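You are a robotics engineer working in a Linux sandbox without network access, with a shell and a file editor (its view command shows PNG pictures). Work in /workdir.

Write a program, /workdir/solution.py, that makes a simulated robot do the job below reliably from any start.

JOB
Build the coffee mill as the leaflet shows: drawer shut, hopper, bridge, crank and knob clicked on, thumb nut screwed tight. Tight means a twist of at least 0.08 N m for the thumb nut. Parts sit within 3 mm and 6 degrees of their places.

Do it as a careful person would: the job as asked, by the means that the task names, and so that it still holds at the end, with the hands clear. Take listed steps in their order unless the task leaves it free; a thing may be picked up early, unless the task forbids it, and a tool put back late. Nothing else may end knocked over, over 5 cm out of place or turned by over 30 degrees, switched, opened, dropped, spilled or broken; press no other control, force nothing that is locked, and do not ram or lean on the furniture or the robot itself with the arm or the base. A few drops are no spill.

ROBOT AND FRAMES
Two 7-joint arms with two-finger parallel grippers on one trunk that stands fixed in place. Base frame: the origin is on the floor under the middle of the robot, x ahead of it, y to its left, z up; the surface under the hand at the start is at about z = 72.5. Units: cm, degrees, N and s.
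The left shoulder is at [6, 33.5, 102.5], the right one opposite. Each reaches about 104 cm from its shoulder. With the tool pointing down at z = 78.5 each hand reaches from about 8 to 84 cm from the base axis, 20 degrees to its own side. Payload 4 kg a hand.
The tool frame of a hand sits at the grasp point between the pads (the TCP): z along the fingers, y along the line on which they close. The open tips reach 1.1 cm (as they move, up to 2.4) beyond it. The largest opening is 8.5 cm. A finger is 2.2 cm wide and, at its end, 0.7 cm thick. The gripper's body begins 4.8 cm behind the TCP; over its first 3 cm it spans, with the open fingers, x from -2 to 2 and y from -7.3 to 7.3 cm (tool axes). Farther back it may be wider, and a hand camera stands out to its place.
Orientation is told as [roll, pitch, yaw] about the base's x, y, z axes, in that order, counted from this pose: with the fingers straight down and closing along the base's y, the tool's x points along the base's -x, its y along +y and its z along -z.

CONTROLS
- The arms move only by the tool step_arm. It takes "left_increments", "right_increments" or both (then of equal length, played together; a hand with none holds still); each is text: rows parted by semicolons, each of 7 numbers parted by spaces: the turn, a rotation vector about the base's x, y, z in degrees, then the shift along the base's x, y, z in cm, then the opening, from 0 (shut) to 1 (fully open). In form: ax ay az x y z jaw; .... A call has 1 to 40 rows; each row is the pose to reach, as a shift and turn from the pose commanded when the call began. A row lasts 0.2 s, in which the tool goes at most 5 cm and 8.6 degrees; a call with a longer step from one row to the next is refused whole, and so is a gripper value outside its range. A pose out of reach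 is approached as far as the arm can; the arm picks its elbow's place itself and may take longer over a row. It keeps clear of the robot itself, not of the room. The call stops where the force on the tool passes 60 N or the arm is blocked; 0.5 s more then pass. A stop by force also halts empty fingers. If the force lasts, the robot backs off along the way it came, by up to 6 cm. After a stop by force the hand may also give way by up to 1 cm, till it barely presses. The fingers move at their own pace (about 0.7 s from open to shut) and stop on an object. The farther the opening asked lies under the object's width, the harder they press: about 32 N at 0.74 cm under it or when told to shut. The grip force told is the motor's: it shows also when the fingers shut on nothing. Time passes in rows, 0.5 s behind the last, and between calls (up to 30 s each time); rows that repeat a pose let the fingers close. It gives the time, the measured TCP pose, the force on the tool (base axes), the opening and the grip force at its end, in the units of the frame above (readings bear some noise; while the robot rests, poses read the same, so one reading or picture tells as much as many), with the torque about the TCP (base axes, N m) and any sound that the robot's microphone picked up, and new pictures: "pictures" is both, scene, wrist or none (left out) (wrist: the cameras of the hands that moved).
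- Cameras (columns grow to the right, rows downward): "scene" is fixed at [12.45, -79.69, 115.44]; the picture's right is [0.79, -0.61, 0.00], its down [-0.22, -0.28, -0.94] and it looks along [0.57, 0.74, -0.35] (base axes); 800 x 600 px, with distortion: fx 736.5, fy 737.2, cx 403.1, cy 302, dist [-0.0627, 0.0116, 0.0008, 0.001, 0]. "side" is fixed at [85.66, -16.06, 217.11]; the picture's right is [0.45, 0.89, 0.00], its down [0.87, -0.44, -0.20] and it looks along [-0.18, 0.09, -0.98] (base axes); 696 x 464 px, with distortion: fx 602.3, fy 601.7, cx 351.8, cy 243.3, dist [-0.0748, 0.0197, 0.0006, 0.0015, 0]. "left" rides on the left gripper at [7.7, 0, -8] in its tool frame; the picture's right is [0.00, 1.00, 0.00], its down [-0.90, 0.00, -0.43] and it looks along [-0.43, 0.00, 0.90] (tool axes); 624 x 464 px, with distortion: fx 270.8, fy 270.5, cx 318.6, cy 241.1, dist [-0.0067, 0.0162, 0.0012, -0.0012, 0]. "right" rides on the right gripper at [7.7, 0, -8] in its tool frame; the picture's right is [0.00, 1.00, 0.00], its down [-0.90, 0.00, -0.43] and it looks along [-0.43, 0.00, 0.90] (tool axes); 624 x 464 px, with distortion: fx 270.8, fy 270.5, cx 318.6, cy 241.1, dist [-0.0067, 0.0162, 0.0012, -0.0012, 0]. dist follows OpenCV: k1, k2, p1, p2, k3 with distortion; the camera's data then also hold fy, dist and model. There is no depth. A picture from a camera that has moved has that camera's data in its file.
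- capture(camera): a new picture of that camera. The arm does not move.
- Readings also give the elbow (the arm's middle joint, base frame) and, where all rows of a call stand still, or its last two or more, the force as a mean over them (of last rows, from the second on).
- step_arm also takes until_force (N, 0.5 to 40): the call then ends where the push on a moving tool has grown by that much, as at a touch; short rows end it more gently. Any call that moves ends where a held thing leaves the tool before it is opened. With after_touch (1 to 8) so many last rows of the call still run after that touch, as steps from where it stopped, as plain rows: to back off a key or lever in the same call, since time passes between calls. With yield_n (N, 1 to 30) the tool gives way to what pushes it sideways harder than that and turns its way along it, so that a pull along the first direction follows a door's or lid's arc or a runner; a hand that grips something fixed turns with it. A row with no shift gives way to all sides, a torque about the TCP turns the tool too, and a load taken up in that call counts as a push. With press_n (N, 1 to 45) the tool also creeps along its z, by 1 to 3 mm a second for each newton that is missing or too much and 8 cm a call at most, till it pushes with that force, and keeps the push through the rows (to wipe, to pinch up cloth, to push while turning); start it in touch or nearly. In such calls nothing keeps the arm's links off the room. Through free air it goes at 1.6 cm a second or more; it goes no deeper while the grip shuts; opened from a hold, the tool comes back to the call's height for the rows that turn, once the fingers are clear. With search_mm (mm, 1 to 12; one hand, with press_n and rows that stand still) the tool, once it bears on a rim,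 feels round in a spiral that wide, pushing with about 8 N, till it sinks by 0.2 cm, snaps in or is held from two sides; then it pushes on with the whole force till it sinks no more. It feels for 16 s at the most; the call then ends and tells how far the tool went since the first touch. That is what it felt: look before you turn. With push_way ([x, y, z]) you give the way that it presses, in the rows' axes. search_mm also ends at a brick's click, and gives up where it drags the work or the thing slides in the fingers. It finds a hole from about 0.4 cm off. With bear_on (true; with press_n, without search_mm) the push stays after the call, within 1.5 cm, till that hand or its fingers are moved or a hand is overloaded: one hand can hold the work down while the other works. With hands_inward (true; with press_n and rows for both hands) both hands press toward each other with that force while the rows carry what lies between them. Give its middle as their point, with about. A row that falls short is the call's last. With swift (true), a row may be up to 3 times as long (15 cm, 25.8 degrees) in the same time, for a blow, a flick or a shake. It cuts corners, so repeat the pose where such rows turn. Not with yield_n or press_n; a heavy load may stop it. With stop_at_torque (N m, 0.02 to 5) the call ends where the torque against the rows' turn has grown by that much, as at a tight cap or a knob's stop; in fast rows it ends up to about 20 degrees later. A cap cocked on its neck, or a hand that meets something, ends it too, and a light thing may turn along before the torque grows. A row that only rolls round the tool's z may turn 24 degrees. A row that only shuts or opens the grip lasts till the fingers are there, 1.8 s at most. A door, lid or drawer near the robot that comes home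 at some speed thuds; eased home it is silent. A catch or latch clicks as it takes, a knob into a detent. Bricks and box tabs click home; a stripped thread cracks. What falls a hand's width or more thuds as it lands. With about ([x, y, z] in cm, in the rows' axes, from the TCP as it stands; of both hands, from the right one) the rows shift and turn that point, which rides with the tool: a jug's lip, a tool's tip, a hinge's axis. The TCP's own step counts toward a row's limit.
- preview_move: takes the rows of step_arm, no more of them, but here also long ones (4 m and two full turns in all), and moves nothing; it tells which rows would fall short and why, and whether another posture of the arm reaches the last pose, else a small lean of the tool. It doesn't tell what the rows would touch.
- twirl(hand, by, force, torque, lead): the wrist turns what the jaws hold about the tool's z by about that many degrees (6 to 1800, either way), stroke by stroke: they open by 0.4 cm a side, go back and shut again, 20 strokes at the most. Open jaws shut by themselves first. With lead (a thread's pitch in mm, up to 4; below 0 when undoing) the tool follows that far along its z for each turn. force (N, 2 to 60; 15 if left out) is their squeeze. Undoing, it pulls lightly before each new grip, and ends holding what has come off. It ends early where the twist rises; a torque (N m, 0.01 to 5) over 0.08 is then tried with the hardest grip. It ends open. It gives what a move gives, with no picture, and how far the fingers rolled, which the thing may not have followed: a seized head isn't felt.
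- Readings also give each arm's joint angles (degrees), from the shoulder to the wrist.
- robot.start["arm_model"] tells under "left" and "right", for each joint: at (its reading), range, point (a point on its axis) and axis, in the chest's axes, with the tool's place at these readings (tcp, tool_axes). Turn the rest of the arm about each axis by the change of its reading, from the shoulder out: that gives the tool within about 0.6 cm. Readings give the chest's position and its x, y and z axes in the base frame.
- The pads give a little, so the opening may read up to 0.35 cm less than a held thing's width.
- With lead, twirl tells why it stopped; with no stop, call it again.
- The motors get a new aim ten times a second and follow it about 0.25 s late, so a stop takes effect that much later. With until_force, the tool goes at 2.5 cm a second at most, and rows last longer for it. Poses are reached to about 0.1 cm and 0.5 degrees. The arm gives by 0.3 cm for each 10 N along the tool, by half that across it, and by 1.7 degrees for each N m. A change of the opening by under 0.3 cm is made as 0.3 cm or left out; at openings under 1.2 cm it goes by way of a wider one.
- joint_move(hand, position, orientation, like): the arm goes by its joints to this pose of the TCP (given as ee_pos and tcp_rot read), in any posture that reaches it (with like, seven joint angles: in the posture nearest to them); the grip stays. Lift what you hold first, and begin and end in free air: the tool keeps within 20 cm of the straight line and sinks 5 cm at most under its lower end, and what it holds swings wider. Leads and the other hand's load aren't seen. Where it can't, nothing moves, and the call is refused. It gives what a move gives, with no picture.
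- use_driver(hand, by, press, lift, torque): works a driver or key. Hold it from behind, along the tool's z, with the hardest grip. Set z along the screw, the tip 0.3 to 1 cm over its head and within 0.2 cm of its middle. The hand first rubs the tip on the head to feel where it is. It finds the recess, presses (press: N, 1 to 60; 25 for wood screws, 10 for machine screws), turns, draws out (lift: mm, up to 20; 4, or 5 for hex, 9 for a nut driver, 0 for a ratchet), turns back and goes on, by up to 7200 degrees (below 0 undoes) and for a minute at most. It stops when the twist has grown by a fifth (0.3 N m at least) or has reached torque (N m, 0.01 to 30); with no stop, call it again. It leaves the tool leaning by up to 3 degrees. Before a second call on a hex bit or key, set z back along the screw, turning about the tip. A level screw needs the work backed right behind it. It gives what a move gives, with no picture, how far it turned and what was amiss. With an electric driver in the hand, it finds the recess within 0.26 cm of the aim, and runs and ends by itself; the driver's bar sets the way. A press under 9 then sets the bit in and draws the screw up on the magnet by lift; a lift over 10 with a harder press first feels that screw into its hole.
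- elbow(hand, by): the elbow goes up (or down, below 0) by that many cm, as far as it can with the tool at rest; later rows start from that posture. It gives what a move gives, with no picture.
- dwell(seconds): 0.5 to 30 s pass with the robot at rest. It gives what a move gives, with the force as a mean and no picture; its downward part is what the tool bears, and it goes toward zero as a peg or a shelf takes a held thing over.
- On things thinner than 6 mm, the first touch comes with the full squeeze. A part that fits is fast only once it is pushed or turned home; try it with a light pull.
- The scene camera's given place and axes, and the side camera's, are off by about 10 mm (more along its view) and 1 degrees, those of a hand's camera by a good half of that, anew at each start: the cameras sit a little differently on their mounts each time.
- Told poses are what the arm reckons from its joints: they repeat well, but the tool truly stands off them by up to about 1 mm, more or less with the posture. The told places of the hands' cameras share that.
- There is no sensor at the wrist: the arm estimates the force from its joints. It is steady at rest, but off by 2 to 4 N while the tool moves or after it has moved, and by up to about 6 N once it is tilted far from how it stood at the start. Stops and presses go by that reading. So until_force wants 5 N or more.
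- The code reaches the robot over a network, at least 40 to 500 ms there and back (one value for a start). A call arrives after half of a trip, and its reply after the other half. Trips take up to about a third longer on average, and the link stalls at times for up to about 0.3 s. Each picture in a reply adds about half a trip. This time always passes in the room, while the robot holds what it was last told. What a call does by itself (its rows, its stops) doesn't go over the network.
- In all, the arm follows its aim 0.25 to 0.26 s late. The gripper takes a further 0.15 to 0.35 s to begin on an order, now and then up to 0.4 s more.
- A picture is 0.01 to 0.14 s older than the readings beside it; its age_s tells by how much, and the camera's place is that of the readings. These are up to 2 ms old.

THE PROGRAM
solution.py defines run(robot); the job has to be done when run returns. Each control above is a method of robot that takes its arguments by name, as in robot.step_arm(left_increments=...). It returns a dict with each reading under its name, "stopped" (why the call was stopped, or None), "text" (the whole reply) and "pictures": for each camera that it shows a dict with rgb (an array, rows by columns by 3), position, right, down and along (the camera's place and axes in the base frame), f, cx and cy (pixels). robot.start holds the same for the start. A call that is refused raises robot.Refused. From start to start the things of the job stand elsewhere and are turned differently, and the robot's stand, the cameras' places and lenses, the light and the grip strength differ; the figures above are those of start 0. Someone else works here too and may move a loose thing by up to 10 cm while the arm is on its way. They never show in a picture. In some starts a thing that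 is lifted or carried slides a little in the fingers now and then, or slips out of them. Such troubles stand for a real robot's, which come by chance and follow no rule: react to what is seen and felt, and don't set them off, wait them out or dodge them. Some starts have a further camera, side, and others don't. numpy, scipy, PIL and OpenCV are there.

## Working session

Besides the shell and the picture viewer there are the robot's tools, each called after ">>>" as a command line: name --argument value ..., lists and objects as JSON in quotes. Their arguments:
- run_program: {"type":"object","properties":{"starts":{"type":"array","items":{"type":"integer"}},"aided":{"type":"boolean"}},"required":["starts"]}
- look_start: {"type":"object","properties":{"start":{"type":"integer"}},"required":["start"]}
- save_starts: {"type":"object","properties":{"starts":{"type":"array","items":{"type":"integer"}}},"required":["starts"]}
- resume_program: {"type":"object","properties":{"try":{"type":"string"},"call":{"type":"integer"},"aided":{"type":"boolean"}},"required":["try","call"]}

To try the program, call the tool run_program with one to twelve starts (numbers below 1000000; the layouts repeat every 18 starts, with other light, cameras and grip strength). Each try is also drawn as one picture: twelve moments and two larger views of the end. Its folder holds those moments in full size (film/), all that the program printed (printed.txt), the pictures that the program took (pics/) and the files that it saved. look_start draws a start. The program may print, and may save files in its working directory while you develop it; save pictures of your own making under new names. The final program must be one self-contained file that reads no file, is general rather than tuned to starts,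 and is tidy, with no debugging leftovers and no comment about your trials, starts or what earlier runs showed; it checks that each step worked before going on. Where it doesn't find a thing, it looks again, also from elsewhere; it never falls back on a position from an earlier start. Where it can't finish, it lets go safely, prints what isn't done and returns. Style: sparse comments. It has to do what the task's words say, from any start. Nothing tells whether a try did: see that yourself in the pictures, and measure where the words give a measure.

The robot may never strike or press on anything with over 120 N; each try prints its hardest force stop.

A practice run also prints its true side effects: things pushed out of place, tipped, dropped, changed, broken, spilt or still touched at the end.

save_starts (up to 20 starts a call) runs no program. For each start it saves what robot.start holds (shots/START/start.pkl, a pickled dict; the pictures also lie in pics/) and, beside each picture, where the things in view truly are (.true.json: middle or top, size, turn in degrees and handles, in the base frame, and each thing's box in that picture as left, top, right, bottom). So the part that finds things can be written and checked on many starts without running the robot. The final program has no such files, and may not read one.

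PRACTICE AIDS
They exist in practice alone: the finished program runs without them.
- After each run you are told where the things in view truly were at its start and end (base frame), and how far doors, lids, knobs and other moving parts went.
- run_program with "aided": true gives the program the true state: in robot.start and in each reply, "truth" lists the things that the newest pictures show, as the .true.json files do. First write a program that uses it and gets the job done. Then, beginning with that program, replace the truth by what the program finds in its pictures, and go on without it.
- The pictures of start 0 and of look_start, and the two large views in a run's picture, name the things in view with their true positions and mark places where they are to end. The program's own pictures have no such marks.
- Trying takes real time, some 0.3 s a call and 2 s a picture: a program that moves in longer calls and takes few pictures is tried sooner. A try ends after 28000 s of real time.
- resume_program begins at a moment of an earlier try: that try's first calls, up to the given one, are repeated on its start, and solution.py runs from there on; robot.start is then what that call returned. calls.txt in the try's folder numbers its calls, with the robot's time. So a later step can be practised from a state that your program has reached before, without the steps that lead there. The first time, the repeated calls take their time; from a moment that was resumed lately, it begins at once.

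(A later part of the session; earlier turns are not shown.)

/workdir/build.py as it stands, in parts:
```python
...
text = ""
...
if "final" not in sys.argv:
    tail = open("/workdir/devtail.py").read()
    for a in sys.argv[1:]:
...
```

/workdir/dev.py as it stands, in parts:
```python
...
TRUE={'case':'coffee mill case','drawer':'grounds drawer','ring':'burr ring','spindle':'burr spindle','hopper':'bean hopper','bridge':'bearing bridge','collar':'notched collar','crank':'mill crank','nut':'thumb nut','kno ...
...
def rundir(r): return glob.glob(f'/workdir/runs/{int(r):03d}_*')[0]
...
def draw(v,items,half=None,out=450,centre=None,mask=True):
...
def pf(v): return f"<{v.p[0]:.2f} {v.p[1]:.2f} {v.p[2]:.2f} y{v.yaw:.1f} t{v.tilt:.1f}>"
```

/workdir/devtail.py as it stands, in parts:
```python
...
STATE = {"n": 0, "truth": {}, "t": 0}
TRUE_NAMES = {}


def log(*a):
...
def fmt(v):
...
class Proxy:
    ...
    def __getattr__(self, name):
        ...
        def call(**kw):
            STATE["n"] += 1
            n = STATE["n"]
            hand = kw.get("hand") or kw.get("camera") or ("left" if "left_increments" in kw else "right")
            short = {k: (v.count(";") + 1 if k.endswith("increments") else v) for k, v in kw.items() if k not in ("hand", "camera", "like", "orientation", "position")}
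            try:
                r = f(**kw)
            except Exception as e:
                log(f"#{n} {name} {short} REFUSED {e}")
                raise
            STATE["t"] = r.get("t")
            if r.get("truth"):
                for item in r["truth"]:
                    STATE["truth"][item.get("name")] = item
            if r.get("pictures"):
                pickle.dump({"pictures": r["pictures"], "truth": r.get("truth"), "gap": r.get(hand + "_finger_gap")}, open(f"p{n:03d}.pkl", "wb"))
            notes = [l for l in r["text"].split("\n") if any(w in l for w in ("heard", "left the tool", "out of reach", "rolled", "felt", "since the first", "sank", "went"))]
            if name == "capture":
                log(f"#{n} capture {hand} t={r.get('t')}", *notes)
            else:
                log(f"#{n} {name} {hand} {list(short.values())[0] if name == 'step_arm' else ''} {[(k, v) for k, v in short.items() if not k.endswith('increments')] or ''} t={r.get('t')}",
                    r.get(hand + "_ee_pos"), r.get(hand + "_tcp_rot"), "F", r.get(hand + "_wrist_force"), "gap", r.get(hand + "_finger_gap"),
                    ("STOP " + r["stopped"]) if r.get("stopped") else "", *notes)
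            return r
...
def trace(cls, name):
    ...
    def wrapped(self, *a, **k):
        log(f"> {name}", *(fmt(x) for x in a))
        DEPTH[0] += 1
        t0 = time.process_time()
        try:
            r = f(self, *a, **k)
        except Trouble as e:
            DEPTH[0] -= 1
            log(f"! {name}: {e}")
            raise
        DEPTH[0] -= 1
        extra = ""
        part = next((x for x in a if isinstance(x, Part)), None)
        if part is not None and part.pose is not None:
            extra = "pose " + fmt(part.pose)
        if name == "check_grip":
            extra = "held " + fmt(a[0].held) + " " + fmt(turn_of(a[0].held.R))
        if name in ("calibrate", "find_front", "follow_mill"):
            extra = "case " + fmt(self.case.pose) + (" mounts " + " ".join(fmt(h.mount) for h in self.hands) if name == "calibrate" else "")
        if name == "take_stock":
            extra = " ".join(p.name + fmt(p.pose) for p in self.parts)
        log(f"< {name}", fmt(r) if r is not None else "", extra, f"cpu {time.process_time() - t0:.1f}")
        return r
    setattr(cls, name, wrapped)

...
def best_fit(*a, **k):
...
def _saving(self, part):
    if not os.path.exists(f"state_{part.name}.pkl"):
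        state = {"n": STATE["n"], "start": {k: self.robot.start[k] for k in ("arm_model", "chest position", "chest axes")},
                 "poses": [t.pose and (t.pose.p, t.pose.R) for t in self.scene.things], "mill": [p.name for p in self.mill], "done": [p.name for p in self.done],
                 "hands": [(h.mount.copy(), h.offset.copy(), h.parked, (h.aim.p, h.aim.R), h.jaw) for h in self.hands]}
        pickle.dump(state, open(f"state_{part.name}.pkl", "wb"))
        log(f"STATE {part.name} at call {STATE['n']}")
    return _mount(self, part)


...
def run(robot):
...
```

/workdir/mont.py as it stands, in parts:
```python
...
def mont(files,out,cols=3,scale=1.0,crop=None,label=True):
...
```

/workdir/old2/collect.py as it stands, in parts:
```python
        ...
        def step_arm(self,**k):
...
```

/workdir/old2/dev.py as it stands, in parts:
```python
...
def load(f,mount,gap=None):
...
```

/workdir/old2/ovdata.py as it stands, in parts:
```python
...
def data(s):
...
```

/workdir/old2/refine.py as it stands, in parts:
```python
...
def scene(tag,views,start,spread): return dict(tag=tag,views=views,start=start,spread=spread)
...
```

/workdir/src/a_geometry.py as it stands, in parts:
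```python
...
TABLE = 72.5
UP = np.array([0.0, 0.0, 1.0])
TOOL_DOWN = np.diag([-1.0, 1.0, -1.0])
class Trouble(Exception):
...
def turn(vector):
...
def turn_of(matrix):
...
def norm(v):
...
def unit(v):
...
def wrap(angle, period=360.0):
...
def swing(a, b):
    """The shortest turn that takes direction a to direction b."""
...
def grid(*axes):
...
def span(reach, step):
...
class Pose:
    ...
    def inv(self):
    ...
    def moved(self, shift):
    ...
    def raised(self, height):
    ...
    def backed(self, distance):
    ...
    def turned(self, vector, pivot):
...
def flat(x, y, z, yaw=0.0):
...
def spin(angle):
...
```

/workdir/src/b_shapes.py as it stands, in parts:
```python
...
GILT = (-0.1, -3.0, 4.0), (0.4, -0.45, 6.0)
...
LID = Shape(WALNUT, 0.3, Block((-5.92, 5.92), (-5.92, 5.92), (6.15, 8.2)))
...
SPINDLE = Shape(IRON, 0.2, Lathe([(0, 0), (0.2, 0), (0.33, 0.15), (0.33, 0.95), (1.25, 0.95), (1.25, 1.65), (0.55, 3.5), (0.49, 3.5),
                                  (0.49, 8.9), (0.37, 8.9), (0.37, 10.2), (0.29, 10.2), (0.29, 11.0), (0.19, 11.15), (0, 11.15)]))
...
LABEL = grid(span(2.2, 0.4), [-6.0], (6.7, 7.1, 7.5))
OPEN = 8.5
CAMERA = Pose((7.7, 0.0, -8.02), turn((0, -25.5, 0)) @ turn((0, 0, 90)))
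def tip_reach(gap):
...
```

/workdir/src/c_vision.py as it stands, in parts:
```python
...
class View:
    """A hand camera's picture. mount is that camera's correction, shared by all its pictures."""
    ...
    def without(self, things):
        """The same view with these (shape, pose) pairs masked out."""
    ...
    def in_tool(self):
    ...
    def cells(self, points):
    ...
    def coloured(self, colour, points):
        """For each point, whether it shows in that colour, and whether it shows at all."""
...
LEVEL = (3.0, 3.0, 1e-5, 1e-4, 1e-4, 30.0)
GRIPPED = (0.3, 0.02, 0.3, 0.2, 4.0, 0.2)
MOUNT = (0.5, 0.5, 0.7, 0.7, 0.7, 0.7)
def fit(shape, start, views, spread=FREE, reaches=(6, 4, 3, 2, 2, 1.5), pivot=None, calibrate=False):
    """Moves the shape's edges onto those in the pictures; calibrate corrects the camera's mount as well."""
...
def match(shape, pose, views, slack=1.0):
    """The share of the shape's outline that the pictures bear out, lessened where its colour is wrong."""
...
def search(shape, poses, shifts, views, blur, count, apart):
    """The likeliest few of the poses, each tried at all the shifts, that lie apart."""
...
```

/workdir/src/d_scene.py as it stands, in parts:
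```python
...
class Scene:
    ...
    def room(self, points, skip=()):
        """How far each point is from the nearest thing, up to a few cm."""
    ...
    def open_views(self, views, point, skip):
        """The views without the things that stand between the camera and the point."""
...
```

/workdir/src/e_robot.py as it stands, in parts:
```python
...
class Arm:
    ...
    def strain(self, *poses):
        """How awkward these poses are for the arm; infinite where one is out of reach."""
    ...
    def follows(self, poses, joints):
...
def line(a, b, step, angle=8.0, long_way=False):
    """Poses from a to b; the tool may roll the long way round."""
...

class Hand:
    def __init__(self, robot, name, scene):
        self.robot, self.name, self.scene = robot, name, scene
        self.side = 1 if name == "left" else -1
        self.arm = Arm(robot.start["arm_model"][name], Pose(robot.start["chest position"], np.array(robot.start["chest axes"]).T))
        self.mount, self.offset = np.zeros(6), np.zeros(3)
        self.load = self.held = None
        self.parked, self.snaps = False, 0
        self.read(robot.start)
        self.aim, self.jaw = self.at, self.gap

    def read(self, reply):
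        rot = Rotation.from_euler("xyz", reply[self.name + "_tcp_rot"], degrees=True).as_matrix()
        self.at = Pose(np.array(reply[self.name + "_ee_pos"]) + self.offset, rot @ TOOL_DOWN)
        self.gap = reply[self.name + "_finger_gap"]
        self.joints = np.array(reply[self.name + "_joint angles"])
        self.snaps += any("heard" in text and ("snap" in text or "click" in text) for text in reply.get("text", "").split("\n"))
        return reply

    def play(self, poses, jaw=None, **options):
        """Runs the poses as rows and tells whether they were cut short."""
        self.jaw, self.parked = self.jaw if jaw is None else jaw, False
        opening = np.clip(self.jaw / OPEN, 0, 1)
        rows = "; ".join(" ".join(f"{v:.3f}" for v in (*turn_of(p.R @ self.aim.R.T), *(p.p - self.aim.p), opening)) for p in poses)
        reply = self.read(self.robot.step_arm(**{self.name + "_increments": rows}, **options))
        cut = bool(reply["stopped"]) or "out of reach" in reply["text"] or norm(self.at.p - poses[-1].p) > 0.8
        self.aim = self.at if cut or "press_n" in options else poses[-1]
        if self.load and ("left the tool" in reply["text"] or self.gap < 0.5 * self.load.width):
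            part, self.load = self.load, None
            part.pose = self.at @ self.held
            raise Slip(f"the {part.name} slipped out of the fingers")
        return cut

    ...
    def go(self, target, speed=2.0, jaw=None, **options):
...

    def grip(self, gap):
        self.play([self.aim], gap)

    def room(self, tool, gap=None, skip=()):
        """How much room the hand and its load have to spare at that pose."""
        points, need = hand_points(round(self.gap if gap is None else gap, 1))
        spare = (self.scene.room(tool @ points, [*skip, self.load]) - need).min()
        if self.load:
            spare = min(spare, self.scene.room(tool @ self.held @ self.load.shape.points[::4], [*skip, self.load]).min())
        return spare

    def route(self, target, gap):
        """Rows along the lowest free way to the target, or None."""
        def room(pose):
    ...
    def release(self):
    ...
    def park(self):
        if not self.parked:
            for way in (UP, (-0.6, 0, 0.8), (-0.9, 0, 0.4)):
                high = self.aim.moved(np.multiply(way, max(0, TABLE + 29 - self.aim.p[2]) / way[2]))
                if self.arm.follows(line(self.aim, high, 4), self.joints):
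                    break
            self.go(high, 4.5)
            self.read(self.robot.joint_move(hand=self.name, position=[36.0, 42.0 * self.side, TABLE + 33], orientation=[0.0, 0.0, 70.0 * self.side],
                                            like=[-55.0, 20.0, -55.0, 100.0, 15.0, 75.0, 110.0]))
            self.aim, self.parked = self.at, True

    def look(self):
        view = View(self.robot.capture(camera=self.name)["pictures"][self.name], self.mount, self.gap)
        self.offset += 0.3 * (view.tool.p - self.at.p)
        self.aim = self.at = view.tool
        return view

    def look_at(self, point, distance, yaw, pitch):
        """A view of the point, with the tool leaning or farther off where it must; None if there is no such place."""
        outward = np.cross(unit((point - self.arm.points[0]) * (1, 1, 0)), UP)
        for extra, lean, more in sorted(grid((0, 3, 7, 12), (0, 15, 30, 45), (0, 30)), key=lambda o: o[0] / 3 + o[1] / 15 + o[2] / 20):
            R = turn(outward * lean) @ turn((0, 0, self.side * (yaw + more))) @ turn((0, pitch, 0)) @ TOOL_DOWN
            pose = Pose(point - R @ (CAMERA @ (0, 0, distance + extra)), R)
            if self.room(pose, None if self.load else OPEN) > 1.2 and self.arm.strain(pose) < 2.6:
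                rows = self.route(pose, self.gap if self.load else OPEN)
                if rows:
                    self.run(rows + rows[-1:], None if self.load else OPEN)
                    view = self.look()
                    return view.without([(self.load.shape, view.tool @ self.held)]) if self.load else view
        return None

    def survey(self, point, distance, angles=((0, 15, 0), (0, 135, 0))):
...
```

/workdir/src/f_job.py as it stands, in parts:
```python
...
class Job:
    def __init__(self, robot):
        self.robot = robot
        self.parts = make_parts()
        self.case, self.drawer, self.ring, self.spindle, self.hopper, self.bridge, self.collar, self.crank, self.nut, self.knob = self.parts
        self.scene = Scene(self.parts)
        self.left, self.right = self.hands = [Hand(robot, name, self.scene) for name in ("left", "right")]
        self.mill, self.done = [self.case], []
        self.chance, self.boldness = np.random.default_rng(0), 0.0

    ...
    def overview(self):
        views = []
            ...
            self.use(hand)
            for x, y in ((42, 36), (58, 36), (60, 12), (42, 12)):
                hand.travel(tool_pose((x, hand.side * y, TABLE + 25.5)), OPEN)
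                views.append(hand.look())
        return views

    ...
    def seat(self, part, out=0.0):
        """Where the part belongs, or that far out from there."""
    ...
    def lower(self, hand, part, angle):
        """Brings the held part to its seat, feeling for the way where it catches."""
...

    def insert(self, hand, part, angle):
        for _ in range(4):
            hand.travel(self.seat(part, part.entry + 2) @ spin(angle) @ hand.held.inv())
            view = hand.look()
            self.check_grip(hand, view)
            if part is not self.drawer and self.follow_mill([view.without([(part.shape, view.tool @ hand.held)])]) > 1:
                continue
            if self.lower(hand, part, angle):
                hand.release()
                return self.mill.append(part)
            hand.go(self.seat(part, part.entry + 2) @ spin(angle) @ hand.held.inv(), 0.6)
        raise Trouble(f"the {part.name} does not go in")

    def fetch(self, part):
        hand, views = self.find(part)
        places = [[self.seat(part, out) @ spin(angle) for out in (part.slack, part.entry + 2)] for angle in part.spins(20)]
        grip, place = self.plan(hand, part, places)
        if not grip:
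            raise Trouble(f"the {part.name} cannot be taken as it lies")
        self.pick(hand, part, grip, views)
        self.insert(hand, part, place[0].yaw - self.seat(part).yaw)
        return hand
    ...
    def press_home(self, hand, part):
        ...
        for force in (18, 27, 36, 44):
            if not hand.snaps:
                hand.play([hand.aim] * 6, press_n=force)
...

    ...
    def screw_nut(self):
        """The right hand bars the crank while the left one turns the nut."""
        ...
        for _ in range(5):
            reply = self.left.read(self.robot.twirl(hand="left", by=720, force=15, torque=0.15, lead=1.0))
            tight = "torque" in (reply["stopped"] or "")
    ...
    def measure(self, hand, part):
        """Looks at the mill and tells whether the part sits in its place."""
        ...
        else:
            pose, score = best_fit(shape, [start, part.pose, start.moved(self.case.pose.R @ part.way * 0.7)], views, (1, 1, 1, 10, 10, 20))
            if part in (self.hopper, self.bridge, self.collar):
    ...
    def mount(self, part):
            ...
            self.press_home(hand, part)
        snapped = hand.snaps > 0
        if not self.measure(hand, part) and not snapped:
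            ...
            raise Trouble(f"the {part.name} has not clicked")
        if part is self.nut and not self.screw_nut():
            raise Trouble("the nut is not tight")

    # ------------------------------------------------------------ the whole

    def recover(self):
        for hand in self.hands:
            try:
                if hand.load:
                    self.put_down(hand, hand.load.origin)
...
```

View /workdir/v/m.png

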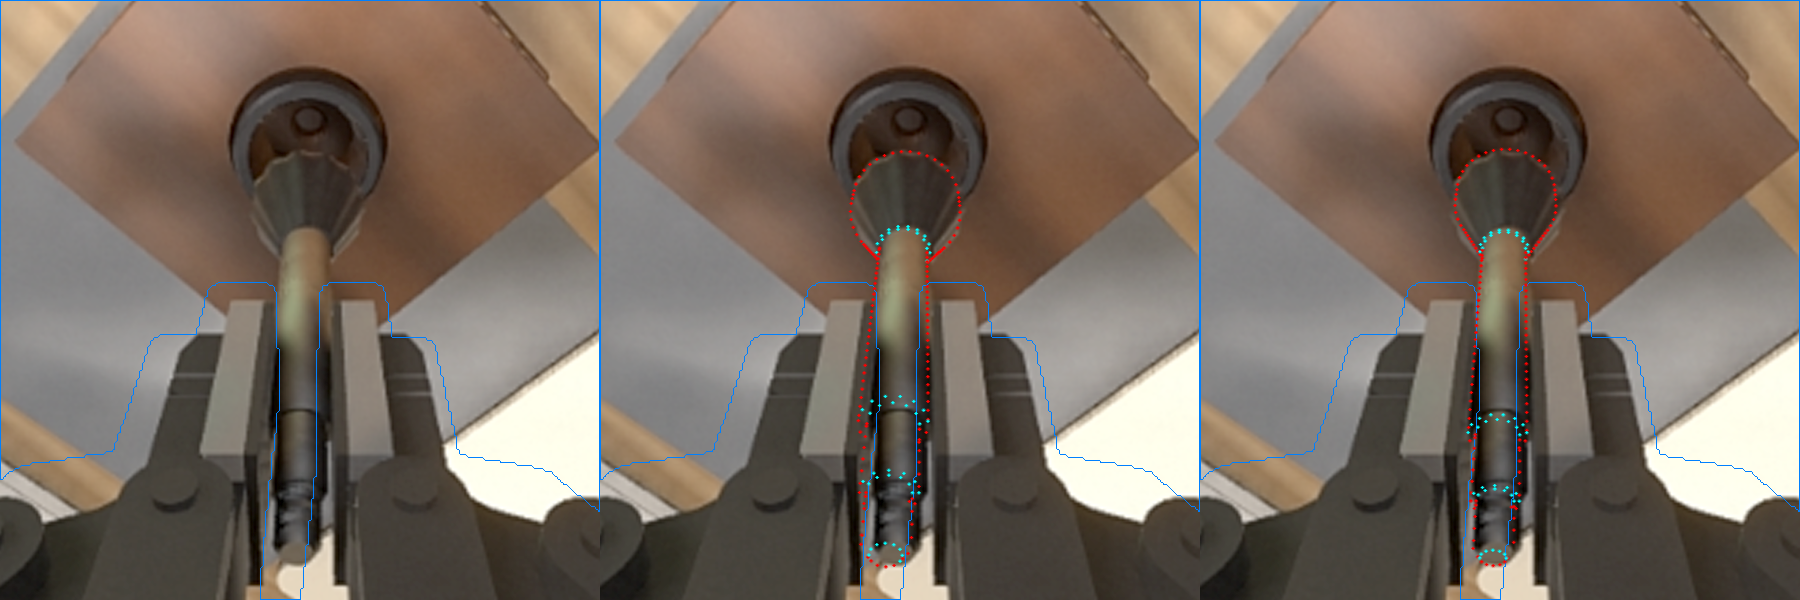

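```bash
cd /workdir && cat > ed.py <<'EOF'
import glob
def sub(key, a, b):
    p=glob.glob(f'/workdir/src/{key}_*.py')[0] if len(key)==1 else key
    s=open(p).read()
    assert s.count(a)==1, (s.count(a), a)
    open(p,'w').write(s.replace(a,b))
def method(key, name, text):
    """replaces a method (or function) by name"""
    import re
    p=glob.glob(f'/workdir/src/{key}_*.py')[0]
    s=open(p).read()
    m=list(re.finditer(rf'^( *)def {name}\(', s, re.M)); assert len(m)==1,(name,len(m))
    m=m[0]; ind=m.group(1)
    end=re.search(rf'\n\n+(?= {{0,{len(ind)}}}\S)', s[m.start():])
    stop=m.start()+end.start() if end else len(s.rstrip('\n'))
    open(p,'w').write(s[:m.start()]+text.strip('\n')+s[stop:])
EOF
python - <<'EOF'
from ed import *
sub('c',"GRIPPED = (0.3, 0.02, 0.3, 0.2, 4.0, 0.2)","GRIPPED = (0.3, 0.06, 0.3, 0.4, 4.0, 0.3)")
sub('e','''class Hand:
    def __init__(self, robot, name, scene):
        self.robot, self.name, self.scene = robot, name, scene
''','''class Link:
    """Calls the robot's controls and counts the clicks that it hears."""

    def __init__(self, robot):
        self.robot, self.clicks = robot, 0

    def __call__(self, control, **arguments):
        try:
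            reply = getattr(self.robot, control)(**arguments)
        except self.robot.Refused as refusal:
            raise Trouble(f"{control} was refused: {refusal}")
        self.clicks += any("heard" in text and ("snap" in text or "click" in text) for text in reply.get("text", "").split("\\n"))
        return reply


class Hand:
    def __init__(self, link, name, scene):
        self.link, self.name, self.scene, robot = link, name, scene, link.robot
''')
sub('e',"self.parked, self.snaps = False, 0","self.parked = False")
sub('e','''        self.snaps += any("heard" in text and ("snap" in text or "click" in text) for text in reply.get("text", "").split("\\n"))
        return reply

    def play''','''        return reply

    def play''')
sub('e','self.robot.step_arm(**{','self.link("step_arm", **{')
sub('e','''self.robot.joint_move(hand=self.name, position=[36.0, 42.0 * self.side, TABLE + 33], orientation=[0.0, 0.0, 70.0 * self.side],
                                            like=[-55.0, 20.0, -55.0, 100.0, 15.0, 75.0, 110.0]))''','''self.link("joint_move", hand=self.name, position=[36.0, 42.0 * self.side, TABLE + 33],
                                orientation=[0.0, 0.0, 70.0 * self.side], like=[-55.0, 20.0, -55.0, 100.0, 15.0, 75.0, 110.0]))''')
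sub('e','self.robot.capture(camera=self.name)','self.link("capture", camera=self.name)')
method('e','grip','''
    def grip(self, gap):
        self.play([self.aim], gap)

    def spread(self, gap):
        """Sets the empty fingers, first backing off to where that touches nothing."""
        if not self.load and abs(gap - self.jaw) > 0.2:
            spots = (self.aim.backed(d) for d in np.arange(0, 12, 0.5))
            spot = next((s for s in spots if all(self.room(s, g) > 0.6 for g in np.linspace(self.gap, gap, 4))), self.aim.raised(8))
            if norm(spot.p - self.aim.p) > 0:
                self.go(spot)
            self.grip(gap)
''')
method('e','route','''
    def route(self, target):
        """Rows along the lowest free way to the target, or None."""
        least = min(1.0, self.room(self.aim), self.room(target)) - 0.1
        for rise in (0, 2, 4, 7, 11, 16, 22):
            for way in (UP, np.array([-0.6, 0, 0.8]))[:1 + (rise > 0)]:
                for first, second in ((1, 0), (0, 1), (1, 1))[:3 if rise else 1]:
                    a, b = self.aim.moved(way * rise * first), target.moved(way * rise * second)
                    for long_way in (False, True):
                        def path(step, angle):
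                            return (line(self.aim, a, step) * first * (rise > 0) + line(a, b, step, angle, long_way)
                                    + line(b, target, step) * second)

                        rows = path(2.5 if self.load else 4.5, 8)
                        if self.arm.follows(rows, self.joints):
                            if all(self.room(pose) > least for pose in path(1.0, 4)):
                                return rows
                            break
        return None
''')
method('e','travel','''
    def travel(self, target, gap=OPEN):
        self.spread(gap)
        rows = self.route(target)
        if rows is None or self.run(rows + rows[-1:]):
            raise Trouble(f"the {self.name} hand found no free way")
''')
method('e','look_at','''
    def look_at(self, point, distance, yaw, pitch):
        """A view of the point, with the tool leaning or farther off where it must; None if there is no such place."""
        self.spread(OPEN)
        outward = np.cross(unit((point - self.arm.points[0]) * (1, 1, 0)), UP)
        for extra, lean, more in sorted(grid((0, 3, 7, 12), (0, 15, 30, 45), (0, 30)), key=lambda o: o[0] / 3 + o[1] / 15 + o[2] / 20):
            R = turn(outward * lean) @ turn((0, 0, self.side * (yaw + more))) @ turn((0, pitch, 0)) @ TOOL_DOWN
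            pose = Pose(point - R @ (CAMERA @ (0, 0, distance + extra)), R)
            rows = self.room(pose) > 1.2 and self.arm.strain(pose) < 2.6 and self.route(pose)
            if rows:
                self.run(rows + rows[-1:])
                return self.look()
        return None
''')
sub('f','''        self.robot = robot
''','''        self.link = Link(robot)
''')
sub('f','Hand(robot, name, self.scene)','Hand(self.link, name, self.scene)')
sub('f','TABLE + 25.5)), OPEN)','TABLE + 25.5)))')
method('f','follow_mill','''
    def follow_mill(self, views, trust=1.0):
        """Measures the case anew, and moves what is on it along. Returns how far that was."""
        old = self.case.pose
        views = self.scene.open_views(views, old @ (0, 0, 6), [self.case] + [hand.load for hand in self.hands])
        pose = fit(LID, flat(*old.p[:2], TABLE, old.yaw), views, LEVEL, (8, 5, 3, 2, 1.5))
        if match(LID, pose, views) < 0.35:
            starts = search(LID, [pose @ spin(a) for a in span(45, 5)], grid(span(12, 0.5), span(12, 0.5), [0]), views, 4, 5, 1.5)
            pose, score = best_fit(LID, [pose] + starts, views, LEVEL)
            if score < 0.35:
                raise Trouble("the mill is not where it was")
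        shift, twist = pose.p - old.p, wrap(pose.yaw - old.yaw, 90)
        trust = trust if norm(shift) < 0.4 and abs(twist) < 2.5 else 1
        self.case.pose = flat(*(old.p + trust * shift)[:2], TABLE, old.yaw + trust * twist)
        for part in self.mill[1:]:
            part.pose = self.case.pose @ old.inv() @ part.pose
        return norm(shift) + abs(twist) / 8
''')
method('f','check_grip','''
    def check_grip(self, hand, views):
        """Measures how the load lies in the fingers."""
        shape, views, pivot = hand.load.shape, [view.in_tool() for view in views], (0, 0, tip_reach(hand.gap) - 0.6)
        held = fit(shape, hand.held, views, GRIPPED, (4, 3, 2, 1.5), pivot)
        slid = search(shape, [hand.held.turned((0, a, 0), pivot) for a in span(24, 2)], grid(span(1, 0.1), [0], span(1.2, 0.1)), views, 2, 3, 0.2)
        other, score = best_fit(shape, [held] + slid, views, GRIPPED, pivot)
        if score < 0.18:
            raise Trouble(f"the {hand.load.name} has shifted in the fingers")
        hand.held = other if score > match(shape, held, views) + 0.08 else held
''')
method('f','insert','''
    def insert(self, hand, part, angle):
        def above():
            return self.seat(part, part.entry + 2) @ spin(angle) @ hand.held.inv()

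        for _ in range(4):
            hand.travel(above().moved(np.array([-7 * (part is not self.drawer), 4 * hand.side, 0])))
            beside = hand.look()
            hand.travel(above())
            view = hand.look()
            self.check_grip(hand, [beside, view])
            if part is not self.drawer:
                views = [v.without([(part.shape, v.tool @ hand.held)]) for v in (beside, view)]
                if self.follow_mill(views, 0.5 * (view.tool.tilt > 140)) > 1:
                    continue
            if self.lower(hand, part, angle):
                hand.release()
                return self.mill.append(part)
            hand.go(above(), 0.6)
        raise Trouble(f"the {part.name} does not go in")
''')
sub('f',"if not hand.snaps:","if not self.link.clicks:")
sub('f',"snapped = hand.snaps > 0","snapped = self.link.clicks > 0")
sub('f',"""                for hand in self.hands:
                    hand.snaps = 0
""","""                self.link.clicks = 0
""")
sub('f','self.robot.twirl(hand','self.link("twirl", hand')
sub('f','''            pose, score = best_fit(shape, [start, part.pose, start.moved(self.case.pose.R @ part.way * 0.7)], views, (1, 1, 1, 10, 10, 20))''',
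'''            pose, score = best_fit(shape, [start, part.pose, start.moved(self.case.pose.R @ part.way * 0.7)], views, (1, 1, 1, 0.5, 0.5, 20))''')
sub('f','''        if part is self.nut and not self.screw_nut():
            raise Trouble("the nut is not tight")
''','''        if part is self.nut and not self.screw_nut():
            raise Trouble("the nut is not tight")
        if part is self.nut:
            self.left.park()
            self.measure(self.right, self.crank)
''')

sub('devtail.py','''        if name == "check_grip":
            extra = "held " + fmt(a[0].held) + " " + fmt(turn_of(a[0].held.R))
''','''        if name == "check_grip":
            h = a[0]
            tool = a[1][-1].tool
            extra = f"CG {h.load.name} moved " + fmt(h.held @ h.load.shape.middle - held0 @ h.load.shape.middle) + " turned " + fmt(swing(held0.R[:, 2], h.held.R[:, 2])) + " ERR" + err(h.load, tool @ h.held) + " NOM" + err(h.load, tool @ held0)
        if name == "measure":
            extra += " seat " + fmt(self.seat(part)) + " ERR" + err(part, part.pose)
        if name == "find":
            extra += " ERR" + err(part, part.pose)
''')
sub('devtail.py','''        t0 = time.process_time()
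''','''        t0 = time.process_time()
        held0 = a[0].held if name == "check_grip" else None
''')
sub('devtail.py','''TRUE_NAMES = {}
''','''TRUE = {'case':'coffee mill case','drawer':'grounds drawer','ring':'burr ring','spindle':'burr spindle','hopper':'bean hopper','bridge':'bearing bridge','collar':'notched collar','crank':'mill crank','nut':'thumb nut','knob':'crank knob'}


def err(part, pose):
    t = STATE["truth"].get(TRUE[part.name])
    if not t or pose is None:
        return ""
    return " " + fmt(np.round(pose @ part.shape.middle - t["centre"], 2)) + f" tilt {pose.tilt:.0f}/{t['tilt']}"
''')
sub('devtail.py','self.robot.start[k]','self.link.robot.start[k]')
EOF
cat > t.py <<'EOF'
from dev import *
v=view(29,117,0.99).in_tool()
nom=Pose((0,0,9.42),TOOL_DOWN).inv()
pivot=(0,0,tip_reach(1)-0.6)
held=fit(SPINDLE,nom,[v],GRIPPED,(4,3,2,1.5),pivot)
slid = search(SPINDLE, [nom.turned((0, a, 0), pivot) for a in span(24, 2)], grid(span(1, 0.1), [0], span(1.2, 0.1)), [v], 2, 3, 0.2)
other, score = best_fit(SPINDLE, [held] + slid, [v], GRIPPED, pivot)
print(pf(held),match(SPINDLE,nom,[v]),match(SPINDLE,held,[v]),pf(other),score)
EOF
OMP_NUM_THREADS=1 python t.py; python build.py
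```

```text
<0.01 0.04 9.39 y7.3 t179.5> 0.2985336589389614 0.3500304759258999 <-0.16 -0.04 10.75 y-4.4 t172.3> 0.5083815310177688
1449 lines
```

>>> run_program --starts '[27]' --aided true

```text
start 27: the program ran to its end; ended at 862 s after 405 calls; force stops 0; side effects: none; picture: runs/030_start27/film.png
truly, at the start (base frame, cm): coffee mill case middle [56.7, -8.1, 76.6], turned 13.0 degrees; grounds drawer middle [51.9, 14.8, 75.5], turned -122.0 degrees; burr ring middle [60.3, 29.0, 74.5], turned 34.0 degrees; burr spindle middle [69.7, 8.6, 79.1], turned -103.0 degrees; notched collar middle [61.8, -36.2, 73.7], turned -138.0 degrees; bean hopper middle [70.5, -27.6, 75.3], turned -172.0 degrees; bearing bridge middle [73.7, 18.4, 74.3], turned -146.0 degrees; mill crank middle [70.3, -39.7, 74.4], turned -167.0 degrees; thumb nut middle [41.4, -28.3, 73.4], turned -29.0 degrees; crank knob middle [49.2, -29.3, 74.5], turned -46.0 degrees; cream prep board middle [61.2, 16.2, 73.4], turned -103.0 degrees; green prep board middle [59.7, -31.5, 72.9], turned -77.0 degrees; coffee mill leaflet middle [90.9, 0.0, 85.8], turned -93.0 degrees
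truly, at the end (base frame, cm): coffee mill case middle [53.5, -7.2, 76.6], turned -90.0 degrees; grounds drawer middle [50.8, -7.2, 75.9], turned -90.0 degrees; burr ring middle [60.3, 29.0, 74.5], turned 34.0 degrees; burr spindle middle [69.7, 8.6, 79.1], turned -103.0 degrees; notched collar middle [61.8, -36.2, 73.7], turned -138.0 degrees; bean hopper middle [70.5, -27.6, 75.3], turned -172.0 degrees; bearing bridge middle [73.7, 18.4, 74.3], turned -146.0 degrees; mill crank middle [70.3, -39.7, 74.4], turned -167.0 degrees; thumb nut middle [41.4, -28.3, 73.4], turned -29.0 degrees; crank knob middle [49.2, -29.3, 74.5], turned -46.0 degrees; green prep board middle [59.7, -31.5, 72.9], turned -77.0 degrees
the case does not stand right; trying again
the drawer is not in its place; trying again
the drawer was not found; trying again
the drawer was not found; trying again
the drawer was not found; trying again
the drawer was not found; trying again
the drawer was not found; trying again
Not done: drawer, ring, spindle, hopper, bridge, collar, crank, nut, knob
calls 405 t 862.4 cpu 171
```

```bash
cd /workdir && grep -v "#" runs/030_start27/log.txt | sed 's/  */ /g' | grep -v "^ > " | head -62 | cut -c1-220
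```

```text
> take_stock
 < overview [V4 V6 V8 V10 V14..] cpu 0.2
 < calibrate [V22 V24 V26 V28 V30..] case <56.77 -8.28 72.50 y13.2 t0.0> mounts [0.75, -0.38, 1.73, 0.07, 0.06, 0.14] [-0.02, 0.14, -0.68, -0.11, 0.4, 0.22] cpu 0.9
 < find_front case <56.77 -8.28 72.50 y13.2 t0.0> cpu 0.0
< take_stock case<56.77 -8.28 72.50 y13.2 t0.0> drawer<49.29 16.47 73.24 y-122.3 t0.5> ring<60.19 28.67 73.08 y2.6 t5.7> spindle<69.77 8.54 73.30 y-3.5 t0.4> hopper<70.67 -27.63 73.16 y-1.7 t0.4> bridge<73.83 18.39 73.04
> place_case
 < follow_mill 0.22 case <56.82 -8.45 72.50 y13.6 t0.0> cpu 0.0
 < plan [<0.00 -4.05 8.75 y0.0 t180.0> [<53.19 -7.16 72.50 y-90.0 t0.0>]] pose <56.82 -8.45 72.50 y13.6 t0.0> cpu 0.0
 < pick pose <56.82 -8.45 72.50 y13.6 t0.0> cpu 0.1
 < put_down cpu 0.1
 < follow_mill 1.02 case <52.75 -7.19 72.50 y-89.9 t0.0> cpu 0.0
 < find_front case <52.75 -7.19 72.50 y0.1 t0.0> cpu 0.0
 < follow_mill 0.05 case <52.73 -7.21 72.50 y0.3 t0.0> cpu 0.0
 < plan [<0.00 -4.05 8.75 y0.0 t180.0> [<53.19 -7.16 72.50 y-90.0 t0.0>]] pose <52.73 -7.21 72.50 y0.3 t0.0> cpu 0.0
 < pick pose <52.73 -7.21 72.50 y0.3 t0.0> cpu 0.1
 < put_down cpu 0.0
 < follow_mill 0.13 case <53.05 -7.15 72.50 y-90.1 t0.0> cpu 0.0
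 < find_front case <53.05 -7.15 72.50 y-0.1 t0.0> cpu 0.0
 < follow_mill 0.01 case <53.05 -7.14 72.50 y-0.1 t0.0> cpu 0.0
 < plan [<0.00 -4.05 8.75 y0.0 t180.0> [<53.19 -7.16 72.50 y-90.0 t0.0>]] pose <53.05 -7.14 72.50 y-0.1 t0.0> cpu 0.0
 < pick pose <53.05 -7.14 72.50 y-0.1 t0.0> cpu 0.1
 < put_down cpu 0.0
 < follow_mill 0.22 case <53.00 -7.16 72.50 y-90.1 t0.0> cpu 0.0
 < find_front case <53.00 -7.16 72.50 y-0.1 t0.0> cpu 0.0
 < follow_mill 0.05 case <53.00 -7.20 72.50 y-0.1 t0.0> cpu 0.0
 < plan [<0.00 -4.05 8.75 y0.0 t180.0> [<53.19 -7.16 72.50 y-90.0 t0.0>]] pose <53.00 -7.20 72.50 y-0.1 t0.0> cpu 0.0
 < pick pose <53.00 -7.20 72.50 y-0.1 t0.0> cpu 0.1
 < put_down cpu 0.0
 < follow_mill 0.22 case <53.03 -7.13 72.50 y-90.3 t0.0> cpu 0.0
 < find_front case <53.03 -7.13 72.50 y-0.3 t0.0> cpu 0.0
! place_case: the case does not stand right
> recover
< recover cpu 0.0
> place_case
 < follow_mill 0.04 case <53.04 -7.16 72.50 y-0.3 t0.0> cpu 0.0
 < plan [<0.00 -4.05 8.75 y0.0 t180.0> [<53.19 -7.16 72.50 y-90.0 t0.0>]] pose <53.04 -7.16 72.50 y-0.3 t0.0> cpu 0.0
 < pick pose <53.04 -7.16 72.50 y-0.3 t0.0> cpu 0.1
 < put_down cpu 0.0
 < follow_mill 0.15 case <53.00 -7.17 72.50 y-90.3 t0.0> cpu 0.0
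 < find_front case <53.00 -7.17 72.50 y-90.3 t0.0> cpu 0.0
< place_case cpu 1.0
STATE drawer at call 141
> mount drawer
 best_fit <49.27 16.57 73.22 y-122.3 t0.4> 0.65
 < inspect [<49.27 16.58 73.30 y-122.4 t0.0> 0.65 [V145 V147]] pose <49.29 16.47 73.24 y-122.3 t0.5> cpu 1.0
 < find [left [V145 V147]] pose <49.27 16.58 73.30 y-122.4 t0.0> ERR [0.03, 0.09, -0.03] tilt 0/0 cpu 1.0
 < plan [<0.00 1.60 2.70 y0.0 t180.0> [<42.94 -7.13 73.70 y-90.3 t0.0> <36.24 -7.10 73.70 y-90.3 t0.0>]] pose <49.27 16.58 73.30 y-122.4 t0.0> cpu 0.0
 < pick pose <49.27 16.58 73.30 y-122.4 t0.0> cpu 0.1
 best_fit <-1.74 0.04 2.81 y163.7 t179.9> 0.44
 < check_grip CG drawer moved [-0.14, 0.02, 0.11] turned [0.09, -0.12, 0.0] ERR [-0.04, 0.01, -0.14] tilt 0/0 NOM [0.09, 0.04, -0.03] tilt 0/0 cpu 0.9
 < lower True pose <49.27 16.58 73.30 y-122.4 t0.0> cpu 0.0
 < insert pose <43.15 -7.10 73.72 y-90.1 t0.2> cpu 1.3
 < fetch left pose <43.15 -7.10 73.72 y-90.1 t0.2> cpu 2.4
 < set_tips cpu 0.1
 < shut_drawer cpu 0.1
 < follow_mill 0.19 case <53.17 -7.10 72.50 y-90.2 t0.0> cpu 0.0
 best_fit <47.65 -7.16 73.94 y-90.5 t0.7> 0.36
 < measure False pose <47.65 -7.16 73.94 y-90.5 t0.7> seat <47.81 -7.08 73.70 y-90.2 t0.0> ERR [0.02, 0.02, 0.19] tilt 1/0 cpu 0.4
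! mount: the drawer is not in its place
> recover
< recover cpu 0.0
> mount drawer
```

```bash
cd /workdir && grep -n "> find_front" runs/030_start27/log.txt; cat > t.py <<'EOF'
from dev import *
import re
L=open(rundir(30)+'/log.txt').read()
sets=[[int(x) for x in re.findall(r'V(\d+)',l)] for l in L.split('\n') if '> find_front' in l]
ims=[]
for s in (sets[1],sets[5]):
  for n in s:
    v=view(30,n); pose=flat(52.75 if s is sets[1] else 53.0,-7.19,TABLE,-90)
    print(n,v.coloured(GILT,pose@LABEL).sum(1), v.tint[v.cells(pose@LABEL)].mean(0), v.tint[v.cells(pose@LABEL)].std(0))
    ims.append(draw(v,[],150,500,pose@(0,-2,6)))
mont(ims,'v/m.png')
EOF
OMP_NUM_THREADS=1 python t.py
```

```text
48:  > find_front [V4 V6 V8 V10 V14..]
83:  > find_front [V59 V61 V63]
114:  > find_front [V78 V80 V82]
145:  > find_front [V97 V99 V101]
176:  > find_front [V116 V118 V120]
213:  > find_front [V137 V139 V141]Traceback (most recent call last):
  File "/workdir/t.py", line 8, in <module>
    v=view(30,n); pose=flat(52.75 if s is sets[1] else 53.0,-7.19,TABLE,-90)
  File "/workdir/dev.py", line 13, in view
    v=View(P,m.copy(),gap if gap is not None else d['gap']); v.rgb=P['rgb']; v.truth={t['name']:t for t in d.get('truth') or []}; v.n=n; return v
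  File "/workdir/src/c_vision.py", line 29, in __init__
    half, tip = gap / 2, tip_reach(gap)
                ~~~~^~~
TypeError: unsupported operand type(s) for /: 'NoneType' and 'int'
```

View /workdir/v/m.png

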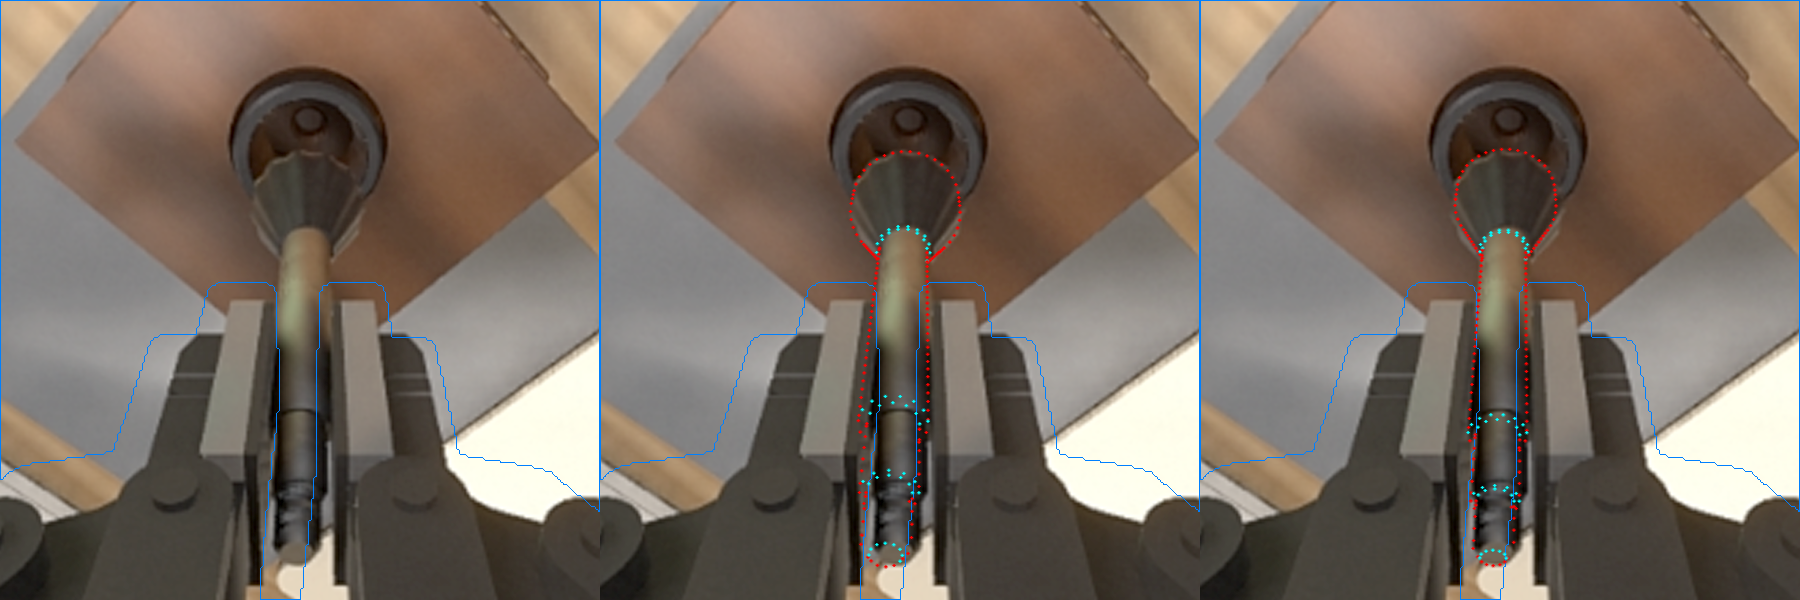

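```bash
cd /workdir && sed -i "s/gap if gap is not None else d\['gap'\]/gap if gap is not None else d['gap'] or 8.5/" dev.py && python - <<'EOF'
from ed import *
sub('devtail.py','''            STATE["t"] = r.get("t")
''','''            STATE["t"] = r.get("t") or STATE["t"]
            if r.get(hand + "_finger_gap") is not None:
                STATE[hand] = r[hand + "_finger_gap"]
''')
sub('devtail.py','"gap": r.get(hand + "_finger_gap")','"gap": STATE.get(hand)')
EOF
OMP_NUM_THREADS=1 python t.py
```

```text
59 [ 0. 39.] [ 0.31 -0.24  4.21] [0.02 0.02 0.05]
61 [ 0. 39.] [ 0.28 -0.2   4.33] [0.03 0.04 0.1 ]
63 [ 5. 39.] [ 0.39 -0.98  3.93] [0.02 0.15 0.11]
137 [ 0. 39.] [ 0.31 -0.25  4.27] [0.02 0.02 0.05]
139 [ 0. 39.] [ 0.28 -0.2   4.24] [0.03 0.04 0.13]
141 [13. 39.] [ 0.39 -0.98  3.94] [0.03 0.16 0.13]
```

View /workdir/v/m.png

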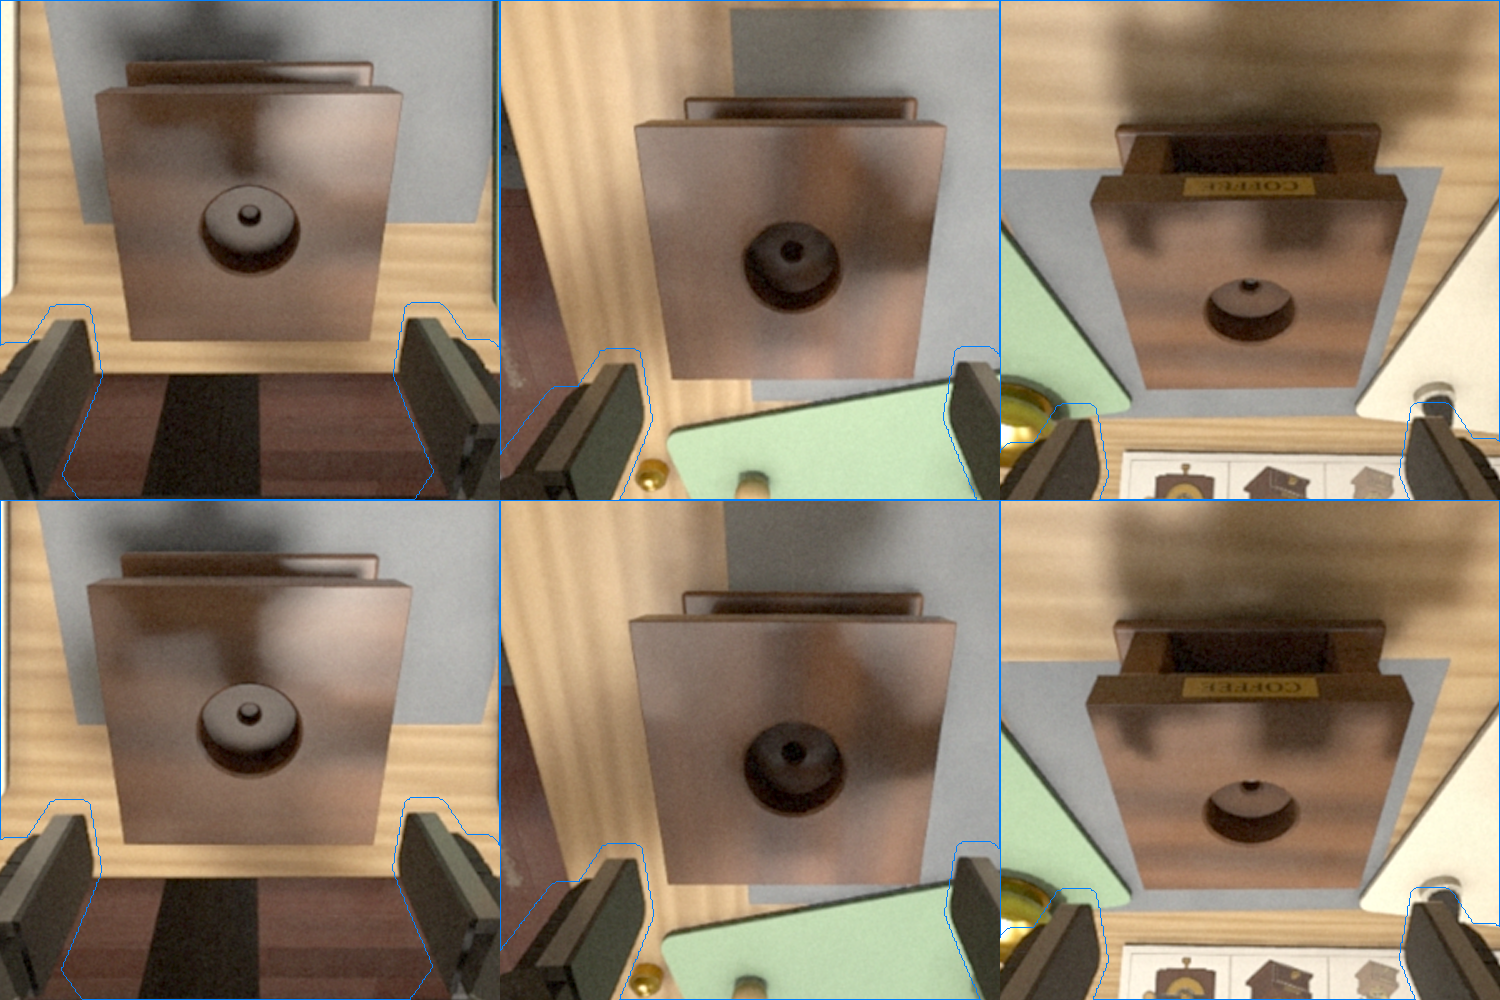

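```bash
cd /workdir && ls ov/36/ | tr '\n' ' '; cat > t.py <<'EOF'
from dev import *
def ld(f,mount):
    P=pickle.load(open(f,'rb')); return View(P,mount,P['gap'])
BESIDE=grid((-5.2,-4.6,-4,-3.4,3.4,4,4.6,5.2),[-6.0],(6.7,7.1,7.5))
def contrast(pose,views):
    out=[]
    for v in views:
        label,wood=v.cells(pose@LABEL),v.cells(pose@BESIDE)
        f=unit(v.told.p-pose@LABEL.mean(0))@-pose.R[:,1]
        if f>0.2 and v.clear[label].mean()>0.7 and v.clear[wood].mean()>0.4:
            d=np.median(v.tint[label][v.clear[label]>0],0)-np.median(v.tint[wood][v.clear[wood]>0],0)
            out.append(round(float(d[2]-d[1]),2))
    return out
G=pickle.load(open('ov/ref2.pkl','rb'))
for s in range(36,54):
    D=pickle.load(open(f'ov/{s}/data.pkl','rb'))
    vs=[ld(f'ov/{s}/ov_{h}{k}.pkl',D['m'+h]) for h in 'lr' for k in range(4)]+[ld(f,D['m'+f.split('cal_')[1][0]]) for f in sorted(glob.glob(f'ov/{s}/cal_*.pkl'))]
    p=Pose(*G[s]['case'][:2])
    r=[contrast(p@spin(a),vs) for a in (0,90,180,270)]
    o=sum(r[1:],[])
    print(s,round(p.yaw),r[0],'others',min(o),max(o),[len(x) for x in r[1:]])
for n in (63,141): print(contrast(flat(52.75 if n<100 else 53,-7.19,TABLE,-90),[view(30,n)]))
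EOF
OMP_NUM_THREADS=1 python t.py
```

```text
cal_l0.pkl cal_l0.png cal_l1.pkl cal_l1.png cal_l2.pkl cal_l2.png cal_l3.pkl cal_l3.png cal_l4.pkl cal_l4.png cal_r0.pkl cal_r0.png cal_r1.pkl cal_r1.png cal_r2.pkl cal_r2.png cal_r3.pkl cal_r3.png cal_r4.pkl cal_r4.png calls.txt data.pkl film film.png ov_l0.pkl ov_l0.png ov_l1.pkl ov_l1.png ov_l2.pkl ov_l2.png ov_l3.pkl ov_l3.png ov_r0.pkl ov_r0.png ov_r1.pkl ov_r1.png ov_r2.pkl ov_r2.png ov_r3.pkl ov_r3.png pics printed.txt solution.py 36 170 [0.91, 0.63] others -0.06 0.05 [5, 2, 0]
37 82 [] others -0.12 0.05 [3, 4, 2]
38 107 [] others -0.06 0.02 [1, 6, 2]
39 -176 [0.73, 0.78] others -0.13 0.03 [5, 2, 0]
40 -97 [0.94, 0.8, 1.1, 1.14, 1.03] others -0.03 0.06 [1, 0, 1]
41 89 [] others -0.07 0.09 [2, 5, 2]
42 -20 [1.22, 0.88, 1.02] others -0.2 0.09 [0, 1, 5]
43 -105 [1.21, 0.89, 0.1, 0.36, 0.96, 0.93, 0.76] others 0.02 0.12 [3, 0, 1]
44 -168 [1.02, 0.5, 0.51] others -0.03 0.09 [4, 1, 0]
45 13 [0.93] others -0.14 0.04 [0, 1, 5]
46 120 [] others -0.2 0.18 [2, 5, 1]
47 44 [0.62] others -0.18 0.1 [0, 5, 6]
48 88 [] others -0.09 0.02 [1, 5, 1]
49 22 [1.18, 1.37] others -0.12 0.07 [0, 3, 5]
50 -165 [0.93, 0.88, 0.3] others -0.07 0.17 [5, 2, 0]
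51 -179 [0.45] others -0.11 0.12 [10, 1, 0]
52 160 [0.82] others -0.17 0.08 [6, 1, 0]
53 -130 [1.21, 0.94, 0.55, 0.25] others -0.05 0.09 [2, 0, 1]
[0.79]
[0.78]
```

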